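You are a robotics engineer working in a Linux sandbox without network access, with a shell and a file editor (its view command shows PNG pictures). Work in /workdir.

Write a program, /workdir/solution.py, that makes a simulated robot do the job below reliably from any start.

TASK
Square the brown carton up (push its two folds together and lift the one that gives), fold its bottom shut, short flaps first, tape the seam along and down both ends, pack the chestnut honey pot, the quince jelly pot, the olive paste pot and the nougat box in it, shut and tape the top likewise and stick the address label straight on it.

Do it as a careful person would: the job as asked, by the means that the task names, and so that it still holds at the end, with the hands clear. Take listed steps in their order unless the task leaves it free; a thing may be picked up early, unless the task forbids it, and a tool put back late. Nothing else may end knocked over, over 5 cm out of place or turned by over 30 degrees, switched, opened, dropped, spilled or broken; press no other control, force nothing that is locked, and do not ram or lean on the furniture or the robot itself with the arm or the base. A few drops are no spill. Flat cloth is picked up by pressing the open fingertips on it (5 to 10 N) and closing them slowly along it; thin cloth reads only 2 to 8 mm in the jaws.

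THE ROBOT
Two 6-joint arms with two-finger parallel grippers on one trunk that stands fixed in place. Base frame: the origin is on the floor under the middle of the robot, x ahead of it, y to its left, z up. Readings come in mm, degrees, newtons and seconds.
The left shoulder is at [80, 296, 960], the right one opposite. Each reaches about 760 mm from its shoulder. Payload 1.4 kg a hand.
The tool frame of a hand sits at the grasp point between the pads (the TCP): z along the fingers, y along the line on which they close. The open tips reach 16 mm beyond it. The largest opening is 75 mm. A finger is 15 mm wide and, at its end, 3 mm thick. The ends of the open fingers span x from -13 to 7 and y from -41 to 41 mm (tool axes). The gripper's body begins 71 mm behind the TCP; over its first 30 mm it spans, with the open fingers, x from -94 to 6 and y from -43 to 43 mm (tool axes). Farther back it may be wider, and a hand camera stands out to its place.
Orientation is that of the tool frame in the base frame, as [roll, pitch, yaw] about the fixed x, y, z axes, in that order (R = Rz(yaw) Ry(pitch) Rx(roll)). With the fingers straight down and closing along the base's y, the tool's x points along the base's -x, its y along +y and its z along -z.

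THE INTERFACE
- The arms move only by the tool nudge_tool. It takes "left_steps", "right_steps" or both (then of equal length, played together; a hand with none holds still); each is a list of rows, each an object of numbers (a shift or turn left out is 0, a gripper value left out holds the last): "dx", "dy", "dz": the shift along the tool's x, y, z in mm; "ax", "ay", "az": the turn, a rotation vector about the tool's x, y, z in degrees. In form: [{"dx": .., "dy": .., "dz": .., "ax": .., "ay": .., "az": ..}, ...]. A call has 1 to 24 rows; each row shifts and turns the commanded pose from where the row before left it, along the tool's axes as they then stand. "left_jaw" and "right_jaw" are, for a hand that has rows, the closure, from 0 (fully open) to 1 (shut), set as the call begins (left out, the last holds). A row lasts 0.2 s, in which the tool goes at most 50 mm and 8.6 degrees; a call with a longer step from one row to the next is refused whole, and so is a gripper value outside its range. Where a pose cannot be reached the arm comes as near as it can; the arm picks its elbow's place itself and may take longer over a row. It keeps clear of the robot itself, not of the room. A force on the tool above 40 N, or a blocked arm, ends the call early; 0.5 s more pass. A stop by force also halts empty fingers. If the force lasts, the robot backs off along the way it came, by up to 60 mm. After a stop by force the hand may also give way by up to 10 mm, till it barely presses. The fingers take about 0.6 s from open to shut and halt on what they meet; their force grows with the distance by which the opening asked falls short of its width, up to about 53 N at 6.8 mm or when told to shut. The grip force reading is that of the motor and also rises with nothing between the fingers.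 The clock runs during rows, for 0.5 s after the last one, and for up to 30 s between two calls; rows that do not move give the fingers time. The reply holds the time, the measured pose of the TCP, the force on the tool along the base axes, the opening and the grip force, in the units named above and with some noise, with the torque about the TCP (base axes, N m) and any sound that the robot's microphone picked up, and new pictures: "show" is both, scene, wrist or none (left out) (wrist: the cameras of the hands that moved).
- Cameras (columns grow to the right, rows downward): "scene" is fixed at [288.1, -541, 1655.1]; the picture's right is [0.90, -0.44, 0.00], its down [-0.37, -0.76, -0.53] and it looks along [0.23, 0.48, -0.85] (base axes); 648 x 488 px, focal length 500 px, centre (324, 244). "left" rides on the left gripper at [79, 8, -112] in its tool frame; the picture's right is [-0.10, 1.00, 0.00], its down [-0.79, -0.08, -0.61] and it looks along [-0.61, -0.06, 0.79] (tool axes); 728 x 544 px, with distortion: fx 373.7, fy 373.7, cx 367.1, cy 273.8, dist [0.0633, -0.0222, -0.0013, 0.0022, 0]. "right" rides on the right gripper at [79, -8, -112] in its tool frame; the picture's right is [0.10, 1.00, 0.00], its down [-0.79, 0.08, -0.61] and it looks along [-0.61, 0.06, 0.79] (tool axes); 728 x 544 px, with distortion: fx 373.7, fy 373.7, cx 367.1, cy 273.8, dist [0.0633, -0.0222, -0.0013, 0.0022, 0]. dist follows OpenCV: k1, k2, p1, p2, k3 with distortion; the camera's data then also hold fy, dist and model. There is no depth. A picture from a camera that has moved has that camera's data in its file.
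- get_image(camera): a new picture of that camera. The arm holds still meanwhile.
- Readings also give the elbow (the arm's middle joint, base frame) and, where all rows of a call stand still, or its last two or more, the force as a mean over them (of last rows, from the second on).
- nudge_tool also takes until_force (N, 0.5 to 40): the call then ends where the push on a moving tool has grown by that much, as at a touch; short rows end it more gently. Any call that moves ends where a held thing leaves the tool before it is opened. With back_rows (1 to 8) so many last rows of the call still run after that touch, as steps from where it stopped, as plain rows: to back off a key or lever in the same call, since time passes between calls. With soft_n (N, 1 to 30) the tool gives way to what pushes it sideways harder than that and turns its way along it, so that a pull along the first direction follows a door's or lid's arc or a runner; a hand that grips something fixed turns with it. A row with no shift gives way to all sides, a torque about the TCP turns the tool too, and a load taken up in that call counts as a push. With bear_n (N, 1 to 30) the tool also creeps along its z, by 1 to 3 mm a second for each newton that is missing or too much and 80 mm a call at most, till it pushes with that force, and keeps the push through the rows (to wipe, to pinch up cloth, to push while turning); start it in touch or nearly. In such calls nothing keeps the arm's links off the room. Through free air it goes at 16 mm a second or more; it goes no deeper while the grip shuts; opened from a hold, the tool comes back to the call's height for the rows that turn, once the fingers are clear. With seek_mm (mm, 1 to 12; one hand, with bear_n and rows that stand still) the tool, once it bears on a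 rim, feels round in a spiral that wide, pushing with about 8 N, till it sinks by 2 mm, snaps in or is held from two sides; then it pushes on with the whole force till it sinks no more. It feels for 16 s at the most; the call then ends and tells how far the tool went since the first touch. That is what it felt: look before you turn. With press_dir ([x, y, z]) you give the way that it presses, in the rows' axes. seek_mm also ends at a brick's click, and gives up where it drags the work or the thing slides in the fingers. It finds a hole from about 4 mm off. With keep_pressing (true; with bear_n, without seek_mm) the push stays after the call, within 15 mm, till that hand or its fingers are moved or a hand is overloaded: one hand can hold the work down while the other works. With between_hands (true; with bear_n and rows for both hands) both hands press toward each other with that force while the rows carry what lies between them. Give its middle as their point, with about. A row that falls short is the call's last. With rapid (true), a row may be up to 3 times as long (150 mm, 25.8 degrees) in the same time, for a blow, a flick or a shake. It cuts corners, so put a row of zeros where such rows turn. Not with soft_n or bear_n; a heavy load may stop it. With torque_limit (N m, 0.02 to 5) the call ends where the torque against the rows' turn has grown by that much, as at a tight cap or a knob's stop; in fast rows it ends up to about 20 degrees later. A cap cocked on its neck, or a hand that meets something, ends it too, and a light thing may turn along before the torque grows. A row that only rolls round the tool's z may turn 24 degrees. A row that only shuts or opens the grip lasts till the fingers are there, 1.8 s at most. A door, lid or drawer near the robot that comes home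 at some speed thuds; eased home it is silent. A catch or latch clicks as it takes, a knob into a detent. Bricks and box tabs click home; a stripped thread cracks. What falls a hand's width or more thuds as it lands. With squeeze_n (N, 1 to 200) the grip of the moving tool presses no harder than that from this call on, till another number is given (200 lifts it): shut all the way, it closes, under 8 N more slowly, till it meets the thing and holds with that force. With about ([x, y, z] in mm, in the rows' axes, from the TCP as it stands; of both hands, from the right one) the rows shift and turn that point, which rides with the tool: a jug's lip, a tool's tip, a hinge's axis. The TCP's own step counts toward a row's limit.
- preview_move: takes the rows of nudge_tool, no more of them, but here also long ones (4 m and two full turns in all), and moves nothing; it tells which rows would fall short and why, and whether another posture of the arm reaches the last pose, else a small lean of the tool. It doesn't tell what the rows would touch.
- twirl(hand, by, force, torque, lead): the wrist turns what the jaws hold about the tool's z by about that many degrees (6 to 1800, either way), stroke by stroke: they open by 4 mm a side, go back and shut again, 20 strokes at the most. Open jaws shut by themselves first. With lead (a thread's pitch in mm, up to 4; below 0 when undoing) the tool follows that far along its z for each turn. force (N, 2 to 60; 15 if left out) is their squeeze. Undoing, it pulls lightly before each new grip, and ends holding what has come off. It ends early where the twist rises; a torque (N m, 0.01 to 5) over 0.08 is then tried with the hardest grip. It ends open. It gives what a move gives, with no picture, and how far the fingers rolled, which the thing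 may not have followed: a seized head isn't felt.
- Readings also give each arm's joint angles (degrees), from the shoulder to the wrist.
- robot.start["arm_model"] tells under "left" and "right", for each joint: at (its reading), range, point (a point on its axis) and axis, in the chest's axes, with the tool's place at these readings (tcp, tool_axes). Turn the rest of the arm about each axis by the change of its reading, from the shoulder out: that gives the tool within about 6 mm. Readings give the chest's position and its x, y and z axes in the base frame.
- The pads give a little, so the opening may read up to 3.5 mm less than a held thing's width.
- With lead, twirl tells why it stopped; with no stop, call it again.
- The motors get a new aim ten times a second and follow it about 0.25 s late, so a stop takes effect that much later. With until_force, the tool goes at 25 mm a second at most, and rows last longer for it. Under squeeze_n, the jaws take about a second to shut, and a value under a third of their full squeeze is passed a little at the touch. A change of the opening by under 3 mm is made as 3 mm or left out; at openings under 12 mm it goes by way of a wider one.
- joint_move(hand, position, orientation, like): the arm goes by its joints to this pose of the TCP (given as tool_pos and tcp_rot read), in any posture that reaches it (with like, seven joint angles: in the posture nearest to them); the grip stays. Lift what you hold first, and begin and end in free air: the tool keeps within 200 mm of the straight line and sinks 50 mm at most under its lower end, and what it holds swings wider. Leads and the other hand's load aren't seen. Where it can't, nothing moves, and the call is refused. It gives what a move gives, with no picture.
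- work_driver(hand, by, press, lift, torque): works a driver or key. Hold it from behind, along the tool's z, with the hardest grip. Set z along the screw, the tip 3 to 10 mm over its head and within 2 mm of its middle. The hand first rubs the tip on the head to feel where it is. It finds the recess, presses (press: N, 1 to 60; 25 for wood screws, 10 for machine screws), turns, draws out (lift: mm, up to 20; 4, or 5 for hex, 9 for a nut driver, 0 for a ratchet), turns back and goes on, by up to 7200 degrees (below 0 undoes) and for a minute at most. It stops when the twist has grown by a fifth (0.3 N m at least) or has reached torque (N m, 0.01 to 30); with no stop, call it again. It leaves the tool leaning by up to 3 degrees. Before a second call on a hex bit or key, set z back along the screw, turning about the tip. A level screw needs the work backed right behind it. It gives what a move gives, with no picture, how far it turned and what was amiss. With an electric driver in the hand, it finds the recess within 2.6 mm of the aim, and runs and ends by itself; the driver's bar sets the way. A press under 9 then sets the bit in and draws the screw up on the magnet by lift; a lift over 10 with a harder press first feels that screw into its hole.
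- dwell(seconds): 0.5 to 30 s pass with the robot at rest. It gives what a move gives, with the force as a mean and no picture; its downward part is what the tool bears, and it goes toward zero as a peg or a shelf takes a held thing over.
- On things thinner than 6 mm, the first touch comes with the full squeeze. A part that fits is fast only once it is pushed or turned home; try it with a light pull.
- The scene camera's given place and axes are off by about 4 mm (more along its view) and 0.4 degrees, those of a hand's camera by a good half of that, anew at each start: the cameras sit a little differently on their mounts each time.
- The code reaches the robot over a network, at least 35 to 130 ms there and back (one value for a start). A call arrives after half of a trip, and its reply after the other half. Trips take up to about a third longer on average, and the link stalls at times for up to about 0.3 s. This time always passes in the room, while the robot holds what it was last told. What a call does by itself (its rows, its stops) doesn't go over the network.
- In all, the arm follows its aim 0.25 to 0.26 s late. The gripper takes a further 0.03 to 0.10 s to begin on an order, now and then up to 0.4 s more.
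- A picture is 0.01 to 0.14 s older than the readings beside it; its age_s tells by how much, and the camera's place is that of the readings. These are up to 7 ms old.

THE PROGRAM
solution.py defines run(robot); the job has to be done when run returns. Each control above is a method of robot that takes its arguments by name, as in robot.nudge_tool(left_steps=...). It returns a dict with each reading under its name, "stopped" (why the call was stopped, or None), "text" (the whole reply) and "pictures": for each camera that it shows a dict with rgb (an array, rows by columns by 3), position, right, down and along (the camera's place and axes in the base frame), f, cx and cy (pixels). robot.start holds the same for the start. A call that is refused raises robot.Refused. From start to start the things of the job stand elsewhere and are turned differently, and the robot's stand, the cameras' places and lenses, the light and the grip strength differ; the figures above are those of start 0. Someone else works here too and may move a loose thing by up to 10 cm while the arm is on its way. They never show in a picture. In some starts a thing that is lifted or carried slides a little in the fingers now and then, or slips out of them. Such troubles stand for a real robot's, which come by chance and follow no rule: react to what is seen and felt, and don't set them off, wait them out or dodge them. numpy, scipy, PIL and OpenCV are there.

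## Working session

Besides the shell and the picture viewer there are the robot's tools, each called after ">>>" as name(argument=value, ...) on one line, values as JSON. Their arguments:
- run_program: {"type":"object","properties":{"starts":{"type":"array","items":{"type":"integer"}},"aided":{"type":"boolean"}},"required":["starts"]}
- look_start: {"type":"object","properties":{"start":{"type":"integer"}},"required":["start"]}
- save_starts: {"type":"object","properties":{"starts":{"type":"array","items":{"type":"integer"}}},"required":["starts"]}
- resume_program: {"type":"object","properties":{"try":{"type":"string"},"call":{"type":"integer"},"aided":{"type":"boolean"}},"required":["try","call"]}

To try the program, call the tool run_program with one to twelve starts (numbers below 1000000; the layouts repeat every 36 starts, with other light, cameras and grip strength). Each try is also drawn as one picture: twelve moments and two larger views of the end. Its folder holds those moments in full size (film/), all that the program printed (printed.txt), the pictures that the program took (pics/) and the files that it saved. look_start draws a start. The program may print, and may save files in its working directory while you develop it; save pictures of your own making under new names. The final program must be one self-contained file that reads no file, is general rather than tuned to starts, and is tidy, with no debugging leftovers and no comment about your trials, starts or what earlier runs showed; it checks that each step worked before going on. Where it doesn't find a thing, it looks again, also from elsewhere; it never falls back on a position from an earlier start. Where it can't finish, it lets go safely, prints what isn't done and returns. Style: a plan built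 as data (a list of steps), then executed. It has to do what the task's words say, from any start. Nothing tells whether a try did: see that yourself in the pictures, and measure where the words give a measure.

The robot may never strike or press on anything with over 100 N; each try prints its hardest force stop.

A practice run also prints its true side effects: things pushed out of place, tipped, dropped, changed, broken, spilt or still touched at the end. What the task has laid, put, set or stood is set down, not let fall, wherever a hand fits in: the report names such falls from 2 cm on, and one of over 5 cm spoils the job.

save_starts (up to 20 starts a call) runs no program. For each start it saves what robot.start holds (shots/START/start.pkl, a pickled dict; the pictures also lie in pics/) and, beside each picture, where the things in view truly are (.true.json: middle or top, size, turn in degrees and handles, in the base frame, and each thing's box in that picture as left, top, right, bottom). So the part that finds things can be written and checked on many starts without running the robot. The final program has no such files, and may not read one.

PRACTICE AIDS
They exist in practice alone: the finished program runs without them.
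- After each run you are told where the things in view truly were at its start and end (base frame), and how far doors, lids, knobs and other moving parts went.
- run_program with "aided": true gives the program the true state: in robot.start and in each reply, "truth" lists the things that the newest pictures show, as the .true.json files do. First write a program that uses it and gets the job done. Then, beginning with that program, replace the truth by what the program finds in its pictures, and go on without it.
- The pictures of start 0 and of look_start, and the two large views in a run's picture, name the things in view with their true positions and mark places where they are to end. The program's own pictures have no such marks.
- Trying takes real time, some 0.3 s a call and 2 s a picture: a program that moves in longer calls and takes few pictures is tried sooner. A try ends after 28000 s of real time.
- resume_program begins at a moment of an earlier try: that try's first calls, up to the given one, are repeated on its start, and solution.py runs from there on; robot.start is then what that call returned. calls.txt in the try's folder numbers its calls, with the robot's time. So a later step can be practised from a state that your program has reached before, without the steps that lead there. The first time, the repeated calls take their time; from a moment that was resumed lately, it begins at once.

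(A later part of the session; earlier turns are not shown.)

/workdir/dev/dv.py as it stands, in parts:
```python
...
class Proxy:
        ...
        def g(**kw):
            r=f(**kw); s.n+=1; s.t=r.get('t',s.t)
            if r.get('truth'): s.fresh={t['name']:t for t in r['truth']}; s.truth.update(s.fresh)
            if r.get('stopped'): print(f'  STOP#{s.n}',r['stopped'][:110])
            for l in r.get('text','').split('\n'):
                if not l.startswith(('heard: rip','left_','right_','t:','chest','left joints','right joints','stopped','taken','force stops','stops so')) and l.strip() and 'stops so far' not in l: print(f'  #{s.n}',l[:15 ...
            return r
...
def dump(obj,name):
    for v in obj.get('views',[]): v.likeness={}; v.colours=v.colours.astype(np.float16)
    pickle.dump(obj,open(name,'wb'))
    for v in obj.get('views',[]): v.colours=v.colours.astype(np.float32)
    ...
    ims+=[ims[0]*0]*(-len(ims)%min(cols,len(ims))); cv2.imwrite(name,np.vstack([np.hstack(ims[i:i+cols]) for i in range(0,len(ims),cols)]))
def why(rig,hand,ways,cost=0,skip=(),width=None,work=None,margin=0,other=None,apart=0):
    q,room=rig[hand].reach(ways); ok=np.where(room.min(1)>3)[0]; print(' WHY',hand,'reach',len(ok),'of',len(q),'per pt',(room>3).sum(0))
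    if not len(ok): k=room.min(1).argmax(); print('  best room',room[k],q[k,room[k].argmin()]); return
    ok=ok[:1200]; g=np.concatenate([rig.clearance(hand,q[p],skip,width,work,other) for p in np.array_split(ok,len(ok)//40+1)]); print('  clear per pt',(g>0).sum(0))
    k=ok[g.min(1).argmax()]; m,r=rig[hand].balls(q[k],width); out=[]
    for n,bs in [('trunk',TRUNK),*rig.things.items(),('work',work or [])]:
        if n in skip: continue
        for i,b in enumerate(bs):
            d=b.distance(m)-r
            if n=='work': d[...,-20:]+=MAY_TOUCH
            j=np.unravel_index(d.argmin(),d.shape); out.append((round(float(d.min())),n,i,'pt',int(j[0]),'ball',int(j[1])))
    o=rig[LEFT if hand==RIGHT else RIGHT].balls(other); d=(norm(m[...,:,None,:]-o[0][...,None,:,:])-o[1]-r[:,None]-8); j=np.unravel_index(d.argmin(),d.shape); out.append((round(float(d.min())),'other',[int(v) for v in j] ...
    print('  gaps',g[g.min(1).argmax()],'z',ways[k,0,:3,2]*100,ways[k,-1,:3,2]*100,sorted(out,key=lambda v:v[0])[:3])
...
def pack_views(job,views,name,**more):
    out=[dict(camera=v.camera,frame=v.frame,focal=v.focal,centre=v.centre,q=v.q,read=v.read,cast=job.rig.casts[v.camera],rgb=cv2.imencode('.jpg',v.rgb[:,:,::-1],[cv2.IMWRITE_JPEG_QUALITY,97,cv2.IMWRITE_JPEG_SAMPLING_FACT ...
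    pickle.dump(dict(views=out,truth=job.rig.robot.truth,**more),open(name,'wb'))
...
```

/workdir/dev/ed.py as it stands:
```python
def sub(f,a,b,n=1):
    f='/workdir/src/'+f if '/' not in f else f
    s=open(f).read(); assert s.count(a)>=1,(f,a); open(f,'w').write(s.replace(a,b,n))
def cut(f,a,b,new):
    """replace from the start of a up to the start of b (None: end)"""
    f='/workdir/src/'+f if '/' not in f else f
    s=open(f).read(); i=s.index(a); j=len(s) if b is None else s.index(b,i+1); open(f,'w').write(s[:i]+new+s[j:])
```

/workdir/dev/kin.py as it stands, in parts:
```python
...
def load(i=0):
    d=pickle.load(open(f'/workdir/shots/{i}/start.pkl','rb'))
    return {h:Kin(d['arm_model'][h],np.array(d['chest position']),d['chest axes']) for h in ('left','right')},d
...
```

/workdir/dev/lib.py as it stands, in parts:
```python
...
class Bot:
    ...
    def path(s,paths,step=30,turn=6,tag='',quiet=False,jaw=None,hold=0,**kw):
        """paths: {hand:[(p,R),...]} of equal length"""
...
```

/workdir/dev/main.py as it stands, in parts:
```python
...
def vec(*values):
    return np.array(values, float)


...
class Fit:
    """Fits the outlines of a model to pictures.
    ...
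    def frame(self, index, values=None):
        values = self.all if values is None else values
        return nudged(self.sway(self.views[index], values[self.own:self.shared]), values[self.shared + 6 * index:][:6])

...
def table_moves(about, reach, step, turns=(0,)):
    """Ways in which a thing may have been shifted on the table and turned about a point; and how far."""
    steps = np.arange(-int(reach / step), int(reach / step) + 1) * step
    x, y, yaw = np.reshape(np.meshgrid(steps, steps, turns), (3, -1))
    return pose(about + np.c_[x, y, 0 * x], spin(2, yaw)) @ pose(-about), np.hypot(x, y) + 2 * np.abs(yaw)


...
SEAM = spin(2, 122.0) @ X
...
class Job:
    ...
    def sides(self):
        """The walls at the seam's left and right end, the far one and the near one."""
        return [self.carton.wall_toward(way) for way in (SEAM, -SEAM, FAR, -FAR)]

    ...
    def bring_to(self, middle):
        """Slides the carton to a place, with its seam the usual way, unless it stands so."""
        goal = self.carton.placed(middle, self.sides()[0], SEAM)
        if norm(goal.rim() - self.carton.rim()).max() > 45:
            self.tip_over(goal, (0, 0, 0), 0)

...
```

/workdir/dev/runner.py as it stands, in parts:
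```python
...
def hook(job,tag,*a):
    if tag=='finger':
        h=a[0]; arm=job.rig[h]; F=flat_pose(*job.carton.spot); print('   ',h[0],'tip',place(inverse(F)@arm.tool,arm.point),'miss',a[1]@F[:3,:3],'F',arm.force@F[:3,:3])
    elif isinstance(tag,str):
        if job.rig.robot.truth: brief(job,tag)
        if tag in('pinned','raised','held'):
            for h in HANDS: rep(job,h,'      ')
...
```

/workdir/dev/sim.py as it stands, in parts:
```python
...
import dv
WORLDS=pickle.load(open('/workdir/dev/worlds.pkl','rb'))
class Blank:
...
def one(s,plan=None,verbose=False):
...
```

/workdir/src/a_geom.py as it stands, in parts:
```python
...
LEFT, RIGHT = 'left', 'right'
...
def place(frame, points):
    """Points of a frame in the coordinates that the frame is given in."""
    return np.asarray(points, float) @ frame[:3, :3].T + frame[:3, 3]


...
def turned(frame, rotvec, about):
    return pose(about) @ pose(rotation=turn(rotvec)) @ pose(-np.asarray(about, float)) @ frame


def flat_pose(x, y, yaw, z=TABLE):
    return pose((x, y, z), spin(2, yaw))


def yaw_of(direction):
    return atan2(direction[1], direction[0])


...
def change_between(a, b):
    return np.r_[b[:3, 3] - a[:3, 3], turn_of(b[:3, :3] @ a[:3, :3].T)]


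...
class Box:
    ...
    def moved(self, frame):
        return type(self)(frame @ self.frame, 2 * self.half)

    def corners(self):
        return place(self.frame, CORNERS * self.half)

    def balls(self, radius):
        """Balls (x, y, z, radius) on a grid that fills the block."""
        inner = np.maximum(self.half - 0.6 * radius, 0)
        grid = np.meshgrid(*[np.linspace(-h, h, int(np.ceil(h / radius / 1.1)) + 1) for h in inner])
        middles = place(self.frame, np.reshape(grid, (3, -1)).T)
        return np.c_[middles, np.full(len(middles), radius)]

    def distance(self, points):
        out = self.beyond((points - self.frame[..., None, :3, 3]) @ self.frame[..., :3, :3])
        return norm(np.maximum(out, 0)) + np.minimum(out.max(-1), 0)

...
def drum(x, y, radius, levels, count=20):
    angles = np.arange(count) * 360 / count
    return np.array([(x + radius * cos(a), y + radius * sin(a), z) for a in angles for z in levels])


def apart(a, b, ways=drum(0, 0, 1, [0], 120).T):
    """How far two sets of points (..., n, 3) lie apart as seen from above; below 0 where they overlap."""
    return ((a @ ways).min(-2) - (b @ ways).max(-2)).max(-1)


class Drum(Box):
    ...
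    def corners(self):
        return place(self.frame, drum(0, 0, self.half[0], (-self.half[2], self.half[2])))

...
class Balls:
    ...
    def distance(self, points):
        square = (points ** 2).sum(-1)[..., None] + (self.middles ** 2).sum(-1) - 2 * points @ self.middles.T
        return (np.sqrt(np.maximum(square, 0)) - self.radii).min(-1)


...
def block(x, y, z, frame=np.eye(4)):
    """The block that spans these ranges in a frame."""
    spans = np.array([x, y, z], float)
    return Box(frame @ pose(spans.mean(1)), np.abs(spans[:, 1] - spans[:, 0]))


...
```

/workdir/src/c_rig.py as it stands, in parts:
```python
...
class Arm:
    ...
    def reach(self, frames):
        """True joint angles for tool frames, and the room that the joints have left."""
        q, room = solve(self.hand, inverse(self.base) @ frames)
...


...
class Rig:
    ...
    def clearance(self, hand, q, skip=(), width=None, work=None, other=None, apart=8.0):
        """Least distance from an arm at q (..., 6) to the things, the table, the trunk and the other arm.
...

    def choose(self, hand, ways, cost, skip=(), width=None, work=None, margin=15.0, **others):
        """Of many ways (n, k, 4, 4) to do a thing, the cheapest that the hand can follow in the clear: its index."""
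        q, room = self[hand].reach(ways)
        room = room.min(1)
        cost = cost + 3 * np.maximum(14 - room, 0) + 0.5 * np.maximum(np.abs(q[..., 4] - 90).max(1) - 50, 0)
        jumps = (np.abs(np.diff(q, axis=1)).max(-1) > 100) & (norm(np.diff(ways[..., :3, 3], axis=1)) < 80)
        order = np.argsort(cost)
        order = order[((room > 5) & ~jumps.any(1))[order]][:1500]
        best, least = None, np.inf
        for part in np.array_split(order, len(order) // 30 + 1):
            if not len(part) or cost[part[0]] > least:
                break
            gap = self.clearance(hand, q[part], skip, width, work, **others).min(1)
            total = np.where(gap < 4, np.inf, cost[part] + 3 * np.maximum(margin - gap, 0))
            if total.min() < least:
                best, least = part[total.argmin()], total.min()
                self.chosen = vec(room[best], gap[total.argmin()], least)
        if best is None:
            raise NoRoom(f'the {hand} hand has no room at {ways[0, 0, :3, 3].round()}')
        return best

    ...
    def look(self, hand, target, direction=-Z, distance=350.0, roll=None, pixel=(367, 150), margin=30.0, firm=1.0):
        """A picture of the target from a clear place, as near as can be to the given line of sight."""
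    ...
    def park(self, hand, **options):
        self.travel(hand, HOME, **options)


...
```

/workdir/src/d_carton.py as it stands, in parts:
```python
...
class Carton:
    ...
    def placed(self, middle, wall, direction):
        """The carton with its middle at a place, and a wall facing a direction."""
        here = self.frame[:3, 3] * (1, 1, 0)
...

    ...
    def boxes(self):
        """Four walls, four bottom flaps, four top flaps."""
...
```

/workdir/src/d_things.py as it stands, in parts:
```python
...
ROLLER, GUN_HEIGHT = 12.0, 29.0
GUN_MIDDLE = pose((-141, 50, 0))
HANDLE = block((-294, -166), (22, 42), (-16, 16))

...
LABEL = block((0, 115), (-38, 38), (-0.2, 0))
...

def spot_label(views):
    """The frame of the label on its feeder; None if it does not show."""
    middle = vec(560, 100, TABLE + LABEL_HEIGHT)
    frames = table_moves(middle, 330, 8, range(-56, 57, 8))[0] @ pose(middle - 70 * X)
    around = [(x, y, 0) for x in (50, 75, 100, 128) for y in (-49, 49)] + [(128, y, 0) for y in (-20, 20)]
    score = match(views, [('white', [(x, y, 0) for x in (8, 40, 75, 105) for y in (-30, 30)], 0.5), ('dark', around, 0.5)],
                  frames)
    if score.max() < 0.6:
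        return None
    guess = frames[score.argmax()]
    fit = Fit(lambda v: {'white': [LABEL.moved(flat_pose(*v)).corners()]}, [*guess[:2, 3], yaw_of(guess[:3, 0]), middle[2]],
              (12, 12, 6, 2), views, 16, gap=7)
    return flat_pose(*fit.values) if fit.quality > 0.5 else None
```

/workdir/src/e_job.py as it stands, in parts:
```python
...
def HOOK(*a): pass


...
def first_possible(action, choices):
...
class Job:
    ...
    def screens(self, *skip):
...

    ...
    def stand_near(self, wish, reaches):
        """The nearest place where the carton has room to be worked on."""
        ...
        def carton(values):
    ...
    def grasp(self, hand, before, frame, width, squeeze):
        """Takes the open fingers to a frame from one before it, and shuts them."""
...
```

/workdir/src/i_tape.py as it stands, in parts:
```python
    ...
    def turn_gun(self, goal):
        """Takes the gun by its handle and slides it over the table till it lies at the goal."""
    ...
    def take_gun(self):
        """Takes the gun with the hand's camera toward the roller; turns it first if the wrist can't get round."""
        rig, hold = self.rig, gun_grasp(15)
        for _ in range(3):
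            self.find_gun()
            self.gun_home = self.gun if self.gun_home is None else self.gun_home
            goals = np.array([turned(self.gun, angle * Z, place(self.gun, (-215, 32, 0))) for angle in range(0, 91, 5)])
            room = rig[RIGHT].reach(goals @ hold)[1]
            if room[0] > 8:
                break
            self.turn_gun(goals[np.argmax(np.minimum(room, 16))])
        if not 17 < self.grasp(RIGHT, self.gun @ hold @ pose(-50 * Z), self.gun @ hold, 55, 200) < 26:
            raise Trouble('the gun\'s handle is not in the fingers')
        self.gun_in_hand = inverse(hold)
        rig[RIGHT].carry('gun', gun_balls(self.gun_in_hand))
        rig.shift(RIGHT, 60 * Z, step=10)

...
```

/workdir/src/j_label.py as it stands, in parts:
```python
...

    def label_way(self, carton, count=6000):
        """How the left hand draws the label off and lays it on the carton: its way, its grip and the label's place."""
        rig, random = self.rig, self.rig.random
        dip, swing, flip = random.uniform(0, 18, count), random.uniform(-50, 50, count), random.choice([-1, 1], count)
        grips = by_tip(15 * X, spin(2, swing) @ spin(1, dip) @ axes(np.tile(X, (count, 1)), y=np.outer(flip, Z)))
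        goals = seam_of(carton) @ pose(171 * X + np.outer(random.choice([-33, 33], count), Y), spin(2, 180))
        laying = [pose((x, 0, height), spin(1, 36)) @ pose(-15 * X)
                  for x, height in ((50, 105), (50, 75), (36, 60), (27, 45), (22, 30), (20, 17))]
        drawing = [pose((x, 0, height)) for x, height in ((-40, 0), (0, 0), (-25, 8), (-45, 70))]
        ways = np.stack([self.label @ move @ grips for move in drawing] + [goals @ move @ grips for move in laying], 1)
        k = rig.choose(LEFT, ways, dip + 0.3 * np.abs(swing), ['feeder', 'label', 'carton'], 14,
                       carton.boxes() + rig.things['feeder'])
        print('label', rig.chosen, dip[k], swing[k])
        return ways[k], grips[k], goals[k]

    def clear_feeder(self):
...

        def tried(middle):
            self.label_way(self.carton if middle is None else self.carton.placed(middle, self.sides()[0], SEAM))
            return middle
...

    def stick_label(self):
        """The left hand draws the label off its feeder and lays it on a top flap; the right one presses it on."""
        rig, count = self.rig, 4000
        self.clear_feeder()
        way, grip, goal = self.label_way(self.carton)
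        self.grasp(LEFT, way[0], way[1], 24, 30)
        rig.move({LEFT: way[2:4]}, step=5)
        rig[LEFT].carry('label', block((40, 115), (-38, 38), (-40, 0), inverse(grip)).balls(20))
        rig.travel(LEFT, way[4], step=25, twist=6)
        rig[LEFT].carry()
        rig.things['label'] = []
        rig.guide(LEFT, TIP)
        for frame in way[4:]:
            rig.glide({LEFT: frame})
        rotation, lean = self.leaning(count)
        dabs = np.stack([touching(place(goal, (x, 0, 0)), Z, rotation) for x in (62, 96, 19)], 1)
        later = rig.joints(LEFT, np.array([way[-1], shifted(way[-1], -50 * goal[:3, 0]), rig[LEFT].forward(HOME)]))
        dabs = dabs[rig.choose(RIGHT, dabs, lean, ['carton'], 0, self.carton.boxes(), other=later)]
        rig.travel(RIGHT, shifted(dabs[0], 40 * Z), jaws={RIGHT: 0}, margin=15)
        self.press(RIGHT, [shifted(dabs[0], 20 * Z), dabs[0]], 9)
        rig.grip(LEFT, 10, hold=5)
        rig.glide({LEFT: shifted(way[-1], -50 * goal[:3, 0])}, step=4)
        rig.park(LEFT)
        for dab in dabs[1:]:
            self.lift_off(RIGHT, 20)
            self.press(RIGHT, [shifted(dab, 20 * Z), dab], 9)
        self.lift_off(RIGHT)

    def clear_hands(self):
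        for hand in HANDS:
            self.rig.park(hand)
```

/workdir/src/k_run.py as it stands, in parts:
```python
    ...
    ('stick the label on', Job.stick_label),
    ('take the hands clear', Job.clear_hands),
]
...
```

```bash
cd /workdir; python - <<'EOF'
import sys; sys.path.insert(0,'/workdir/dev')
from ed import *
sub('/workdir/dev/runner.py',"    elif isinstance(tag,str):","""    elif tag=='taped': pack_views(job,a[0],f'taped_{job.rig.robot.n}.pkl',frame=a[1])
    elif isinstance(tag,tuple): print(f"{job.rig.heard.count('rip')}{'s'*job.rig.heard.count('snap')}",end=' ')
    elif isinstance(tag,str):""")
EOF
cd dev; OMP_NUM_THREADS=1 OPENBLAS_NUM_THREADS=1 timeout 500 python sim.py 13 10; tail -12 /tmp/sim_10.txt | cut -c1-250
```

```text
13 ok [677c 4703r 86p 39s aside2 b[ 420 -120] p[380 -55]]
10 tape its bottom: no clear way for the right hand @seal/tape [244c 1731r 41p 24s aside2 b[ 420 -120] p[380 -55]]
   off 0 [ 0. -0.  0.] [0. 0. 0.] [0 0 0] [0 0 0]
   off 0 [-0. -0.  0.] [ 0.  0. -0.] [0 0 0] [0 0 0]
   off 1 [ 0. -0. -0.] [-0. -0. -0.] [0 0 0] [0 0 0]
   off 2 [ 0. -0.  0.] [-0. -0. -0.] [0 0 0] [0 0 0]
   off 3 [-0.  0.  0.] [-0. -0.  0.] [0 0 0] [0 0 0]
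   off 4 [-0.  0.  0.] [-0. -0.  0.] [0 0 0] [0 0 0]
   off 5 [0. 0. 0.] [-0. -0.  0.] [0 0 0] [0 0 0]
   off 5 [0. 0. 0.] [-0. -0.  0.] [0 0 0] [0 0 0]
>> tape its bottom 221 15.3
   grasp [-0. -0.  0. -0. -0.  0.] 21.8
   grasp [-0. -0. -0.  0. -0. -0.] 21.8
left [42.2 24.6  0.1] [370.4 -40.7 961.2] [ 30.4 -48.7 -81.9] [ 30.4 -48.7 -81.9]
```

```bash
cd /workdir/dev; cat > /tmp/t10.py <<'EOF'
import sys; sys.path.insert(0,'/workdir/dev')
from sim import *
_r=main.Rig.route
def r(s,hand,goal,*a,**k):
    o=_r(s,hand,goal,*a,**k)
    if o is None and s[hand].carried:
        print('FAIL',s[hand].q_goal,goal,s.clearance(hand,np.array([s[hand].q_goal,goal])),file=sys.stderr)
        line=np.linspace(s[hand].q_goal,goal,15); print(s.clearance(hand,line),s.clearance(hand,line,['other',*s.things]),file=sys.stderr)
        pickle.dump((s.arms,s.things,goal),open('/tmp/f10.pkl','wb'))
    return o
main.Rig.route=r
print(one(10))
EOF
OMP_NUM_THREADS=1 OPENBLAS_NUM_THREADS=1 python /tmp/t10.py
```

```text
10 tape its bottom: no clear way for the right hand @seal/tape [244c 1731r 41p 25s aside2 b[ 420 -120] p[380 -55]]FAIL [-22.1  22.2 124.   32.1  75.3  99.1] [-18.9  14.5 104.6  -4.2  37.7  -4.3] [-23.7  41. ]
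[-23.7 -20.6 -23.7 -27.1 -29.2 -29.3 -27.1 -24.6 -22.5 -15.1 -14.1 -12.3 -12.1   7.3  41. ] [ 61.   71.6  80.6  88.1  94.1  98.4 100.6  99.4  97.9  96.6  95.5  94.7  94.2  93.9  93.9]
FAIL [-22.1  22.2 124.   32.1  75.3  99.1] [-18.9  14.5 104.6  -4.2  37.7  -4.3] [-23.7  41. ]
[-23.7 -20.6 -23.7 -27.1 -29.2 -29.3 -27.1 -24.6 -22.5 -15.1 -14.1 -12.3 -12.1   7.3  41. ] [ 61.   71.6  80.6  88.1  94.1  98.4 100.6  99.4  97.9  96.6  95.5  94.7  94.2  93.9  93.9]
```

```bash
cd /workdir/dev; cat > /tmp/t11.py <<'EOF'
import sys; sys.path.insert(0,'/workdir/dev')
from sim import *
arms,things,goal=pickle.load(open('/tmp/f10.pkl','rb')); a=arms[RIGHT]; m,r=a.balls(a.q_goal)
for n,bs in things.items():
    for i,b in enumerate(bs):
        d=b.distance(m)-r
        if d.min()<20 and n!='gun': print(n,i,d.min(),d.argmin(),len(d),m[d.argmin()])
for s in range(36):
    w=WORLDS[s]; g=w['gun']; print(s,g[:2,3].astype(int),int(yaw_of(g[:3,0])),int(w['front']),end=' | ')
EOF
python /tmp/t11.py
```

```text
carton 1 -16.886225251345586 32 69 [ 428.2 -231.5  809. ]
carton 2 -23.650429404628063 33 69 [ 400.2 -231.1  809. ]
carton 9 -16.00826806150429 32 69 [ 428.2 -231.5  809. ]
carton 10 -18.890516732616426 33 69 [ 400.2 -231.1  809. ]
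0 [ 663 -461] -8 300 | 1 [ 620 -448] 21 250 | 2 [ 584 -640] -6 250 | 3 [ 517 -545] -9 200 | 4 [ 566 -541] 10 200 | 5 [ 643 -424] 15 250 | 6 [ 559 -482] -4 200 | 7 [ 679 -546] 19 300 | 8 [ 605 -408] 23 250 | 9 [ 632 -548] 17 250 | 10 [ 585 -436] -10 200 | 11 [ 532 -425] 1 200 | 12 [ 599 -530] 21 250 | 13 [ 648 -573] 17 250 | 14 [ 633 -478] -4 250 | 15 [ 588 -616] -11 250 | 16 [ 565 -485] -1 200 | 17 [ 560 -478] 24 200 | 18 [ 560 -457] 11 200 | 19 [ 563 -535] 20 200 | 20 [ 643 -531] 0 300 | 21 [ 688 -591] 6 300 | 22 [ 637 -612] -11 300 | 23 [ 632 -561] 8 250 | 24 [ 557 -572] 22 200 | 25 [ 508 -571] -19 200 | 26 [ 649 -495] -9 300 | 27 [ 620 -573] -6 250 | 28 [ 597 -410] 18 200 | 29 [ 576 -550] 2 250 | 30 [ 765 -442] 16 350 | 31 [ 572 -555] -17 200 | 32 [ 587 -537] 5 250 | 33 [ 610 -573] 5 250 | 34 [ 530 -515] 18 200 | 35 [ 698 -560] 0 350 | 
```

```bash
cd /workdir; sed -n '/^def apart/,/^class Drum/p' src/a_geom.py; python - <<'EOF'
import sys; sys.path.insert(0,'/workdir/dev')
from ed import *
cut('i_tape.py',"            goals = np.array([turned(self.gun, angle","        if not 17 < self.grasp(RIGHT, self.gun @ hold",'''            if rig[RIGHT].reach(self.gun @ hold)[1] > 8:
                break
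            moves, far = table_moves(place(self.gun, (-215, 32, 0)), 120, 30, range(0, 91, 5))
            goals = moves @ self.gun
            outlines = GUN_OUTLINE @ np.swapaxes(goals[:, :3, :3], 1, 2) + goals[:, None, :3, 3]
            gap = np.min([apart(outlines, corners) for corners in self.screens('gun')], 0)
            cost = (0.3 * far + 10 * np.maximum(16 - rig[RIGHT].reach(goals @ hold)[1], 0) + np.maximum(70 - gap, 0)
                    + np.maximum(self.front + 10 - outlines[..., 0].min(1), 0))
            self.turn_gun(goals[cost.argmin()])
''')
sub('d_things.py','HANDLE = block(','GUN_OUTLINE = np.vstack([drum(-104.5, 59, 54, [0], 12), drum(0, 0, ROLLER, [0], 6), [(-294, 32, 0)]])\nHANDLE = block(')
sub('i_tape.py',"            self.turn_gun(goals[cost.argmin()])\n","            print('turn', change_between(self.gun @ GUN_MIDDLE, goals[cost.argmin()] @ GUN_MIDDLE), gap[cost.argmin()].round())\n            self.turn_gun(goals[cost.argmin()])\n")
EOF
python dev/build.py; cd dev; OMP_NUM_THREADS=1 OPENBLAS_NUM_THREADS=1 timeout 570 python sim.py 10 11 25 31 32 33 34 35 0 14 16 30 2 6 22 15 | cut -c1-150; grep -h "^turn" /tmp/sim_{10,11,25,31,35,0,16,2,22}.txt
```

```text
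def apart(a, b, ways=drum(0, 0, 1, [0], 120).T):
    """How far two sets of points (..., n, 3) lie apart as seen from above; below 0 where they overlap."""
    return ((a @ ways).min(-2) - (b @ ways).max(-2)).max(-1)


class Drum(Box):
10 ok [678c 4757r 86p 45s aside2 b[ 420 -120] p[380 -55]]
11 ok [663c 4654r 84p 48s aside1 b[ 420 -120] p[380 -55]]
25 ok [674c 4674r 86p 39s aside2 b[ 420 -120] p[380 -55]]
31 ok [674c 4724r 86p 41s aside2 b[ 420 -120] p[380 -55]]
32 ok [713c 4948r 90p 47s aside3 b[ 415 -120] p[380 -55]]
33 ok [692c 4758r 88p 39s aside3 b[ 420 -120] p[380 -55]]
34 stick the label on: the left hand has no room at [471.  38. 797.] @stick_label/label_way/_c [622c 4408r 82p 41s aside2 b[ 420 -120] p[380 -55]]
35 ok [710c 4954r 90p 42s aside3 b[ 455 -110] p[455 -10]]
0 ok [663c 4727r 84p 42s aside1 b[ 420 -120] p[405 -45]]
14 ok [677c 4737r 86p 36s aside2 b[ 420 -120] p[380 -55]]
16 ok [679c 4694r 86p 42s aside2 b[ 420 -120] p[380 -55]]
30 ok [663c 4712r 84p 37s aside1 b[ 455 -110] p[455 -10]]
2 stick the label on: the left hand has no room at [464. -13. 795.] @stick_label/label_way/_c [657c 4615r 88p 42s aside3 b[ 420 -120] p[380 -60]]
6 ok [677c 4721r 86p 43s aside2 b[ 390 -120] p[380 -55]]
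22 ok [696c 4929r 88p 41s aside3 b[ 420 -120] p[405 -45]]
15 ok [678c 4816r 86p 42s aside2 b[ 420 -120] p[380 -55]]
turn [-60.  -63.1   0.    0.    0.   50. ] 82.0
turn [-50.1 -26.1   0.    0.    0.   30. ] 76.0
turn [-25.4  65.6   0.    0.    0.   55. ] 73.0
turn [-34.2  38.1   0.    0.    0.   60. ] 70.0
turn [-34.5  46.9   0.    0.    0.   45. ] 138.0
turn [-68.3  -1.    0.    0.    0.   55. ] 70.0
turn [-28.1  13.9   0.    0.    0.   40. ] 77.0
turn [-18.9  41.7   0.    0.    0.   35. ] 106.0
turn [-46.9  67.1   0.    0.    0.   65. ] 72.0
```

```bash
cd /workdir; for s in 34 2; do grep -A12 ">> stick" /tmp/sim_$s.txt | cut -c1-300; done; grep -h "^label" /tmp/sim_*.txt | cut -c1-30 | awk 'NR%2' | tr '\n' ' ' | cut -c1-1200
```

```text
>> stick the label on 619 36.4
label [ 6.6  5.1 81.1] 17.112368325661777 -39.59018440529765
 WHY left reach 1794 of 6000 per pt [2128 2547 2345 2767 5302 5340 5392 5400 5415 5423]
  clear per pt [   6    4    9 1113 1200 1200 1200 1200 1200 1200]
  gaps [ 15.4   7.9  15.2  48.8 101.   71.   56.   41.   26.   13. ] z [ 90.2 -32.5 -28.3] [-30.8 -68.9 -65.6] [(8, 'work', 3, 'pt', 1, 'ball', 26), (9, 'work', 11, 'pt', 1, 'ball', 26), (13, 'work', 10, 'pt', 9, 'ball', 51)]
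>> stick the label on 654 36.8
label [13.7  4.9 59.9] 17.332244825695867 -37.63257552849997
 WHY left reach 2337 of 6000 per pt [2791 3552 3167 3636 5190 5229 5268 5295 5309 5313]
  clear per pt [  50   26   61 1099 1200 1200 1200 1200 1200 1199]
  gaps [ 9.1 12.7 16.3 33.7 98.4 68.4 53.4 38.4 23.4 10.4] z [ 72.7 -63.9 -25.3] [-30.9 -71.1 -63.1] [(9, 'work', 2, 'pt', 0, 'ball', 44), (10, 'work', 10, 'pt', 9, 'ball', 51), (11, 'work', 3, 'pt', 0, 'ball', 44)]
label [14.3 26.2 16.8] 10.8465 label [24.7 15.  23.8] 17.9846 label [12.2 15.3 29.3] 17.4779 label [14.2 25.4 20.5] 11.1309 label [14.  26.3 19.4] 12.5251 label [ 5.5 17.9 48.7] 17.9705 label [14.5 18.1 19.4] 16.9074 label [13.7  4.9 59.9] 17.3322 label [14.3 15.7  7.5] 1.12237 label [14.8 15.  29.8] 17.7249 label [14.3 21.9  5.2] 0.74981 label [13.3  9.9 36. ] 17.4506 label [14.5 17.4 16.7] 7.53827 label [ 9.  20.9 43.5] 17.9983 label [14.1 16.3  9.1] 4.45833 label [13.8 27.4 26.1] 17.4231 
```

```bash
cd /workdir; python - <<'EOF'
import sys; sys.path.insert(0,'/workdir/dev')
from ed import *
sub('c_rig.py','work=None, margin=15.0, **others):','work=None, margin=15.0, need=4.0, **others):')
sub('c_rig.py','np.where(gap < 4, np.inf','np.where(gap < need, np.inf')
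sub('/workdir/dev/dv.py','margin=0,other=None,apart=0)','margin=0,need=0,other=None,apart=0)')
sub('j_label.py','def label_way(self, carton, count=6000):','def label_way(self, carton, need=4.0, count=6000):')
sub('j_label.py',"carton.boxes() + rig.things['feeder'])","carton.boxes() + rig.things['feeder'], need=need)")
sub('j_label.py',"print('label', rig.chosen, dip[k], swing[k])","print('label', rig.chosen, dip[k].round(), swing[k].round())")
cut('j_label.py','''
        def tried(middle):''','''    def stick_label''','''        middles = [self.stand_near(self.bench + (-10, -by), (620, 440)) for by in (60, 110)]
        states = [self.carton] + [self.carton.placed(middle, self.sides()[0], SEAM) for middle in middles]

        def tried(state):
            self.label_way(state, 4 if state is states[-1] else 11)
            return state
        self.bring_to(first_possible(tried, states).frame[:2, 3])
        rig.park(RIGHT)

''')
sub('j_label.py','''    def clear_hands(self):''','''    def check_label(self):
        rig = self.rig
        views = [view for sight in (-Z, vec(.5, 0, -1)) if (view := rig.look(RIGHT, place(self.label, 57 * X), sight, 260))]
        HOOK(self, 'taped', views, self.label)
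        guess = [*self.label[:2, 3], yaw_of(self.label[:3, 0]), self.label[2, 3]]
        fit = Fit(label_shape, guess, (10, 10, 6, 2), views, 36, gap=7)
        print('label seen', round(fit.quality, 2), fit.values - guess)

    def clear_hands(self):''')
sub('j_label.py',"        rig.things['label'] = []\n","        self.label, rig.things['label'] = goal, []\n")
sub('d_things.py','''def spot_label(views):''','''def label_shape(values):
    return {'white': [LABEL.moved(flat_pose(*values)).corners()]}


def spot_label(views):''')
cut('d_things.py',"    fit = Fit(lambda v: {'white'","    return flat_pose(*fit.values) if fit.quality > 0.5","    fit = Fit(label_shape, [*guess[:2, 3], yaw_of(guess[:3, 0]), middle[2]], (12, 12, 6, 2), views, 16, gap=7)\n")
sub('k_run.py',"    ('take the hands clear'","    ('see that the label is on', Job.check_label),\n    ('take the hands clear'")
EOF
python dev/build.py; cd dev; OMP_NUM_THREADS=1 OPENBLAS_NUM_THREADS=1 timeout 570 python sim.py 34 2 | cut -c1-150; cd ..; dev/stub.sh; free -m | head -2
```

```text
34 ok [678c 4743r 86p 44s aside2 b[ 420 -120] p[380 -55]]
2 ok [713c 4969r 92p 43s aside3 b[ 420 -120] p[380 -60]]
               total        used        free      shared  buff/cache   available
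Mem:            3984         364        3495          13         351        3619
```

```bash
cd /workdir; cat > dev/mon.sh <<'EOF'
#!/bin/bash
while true; do echo "$(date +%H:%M) $(free -m | awk 'NR==2{print $3}') $(ps -eo rss,cmd | grep -v grep | grep python | awk '$1>80000{printf "%d ", $1/1000}')" >> /tmp/mon.txt; sleep 30; done
EOF
chmod +x dev/mon.sh; rm -f /tmp/mon.txt; nohup setsid dev/mon.sh >/dev/null 2>&1 &
```

```text
(no output)
```

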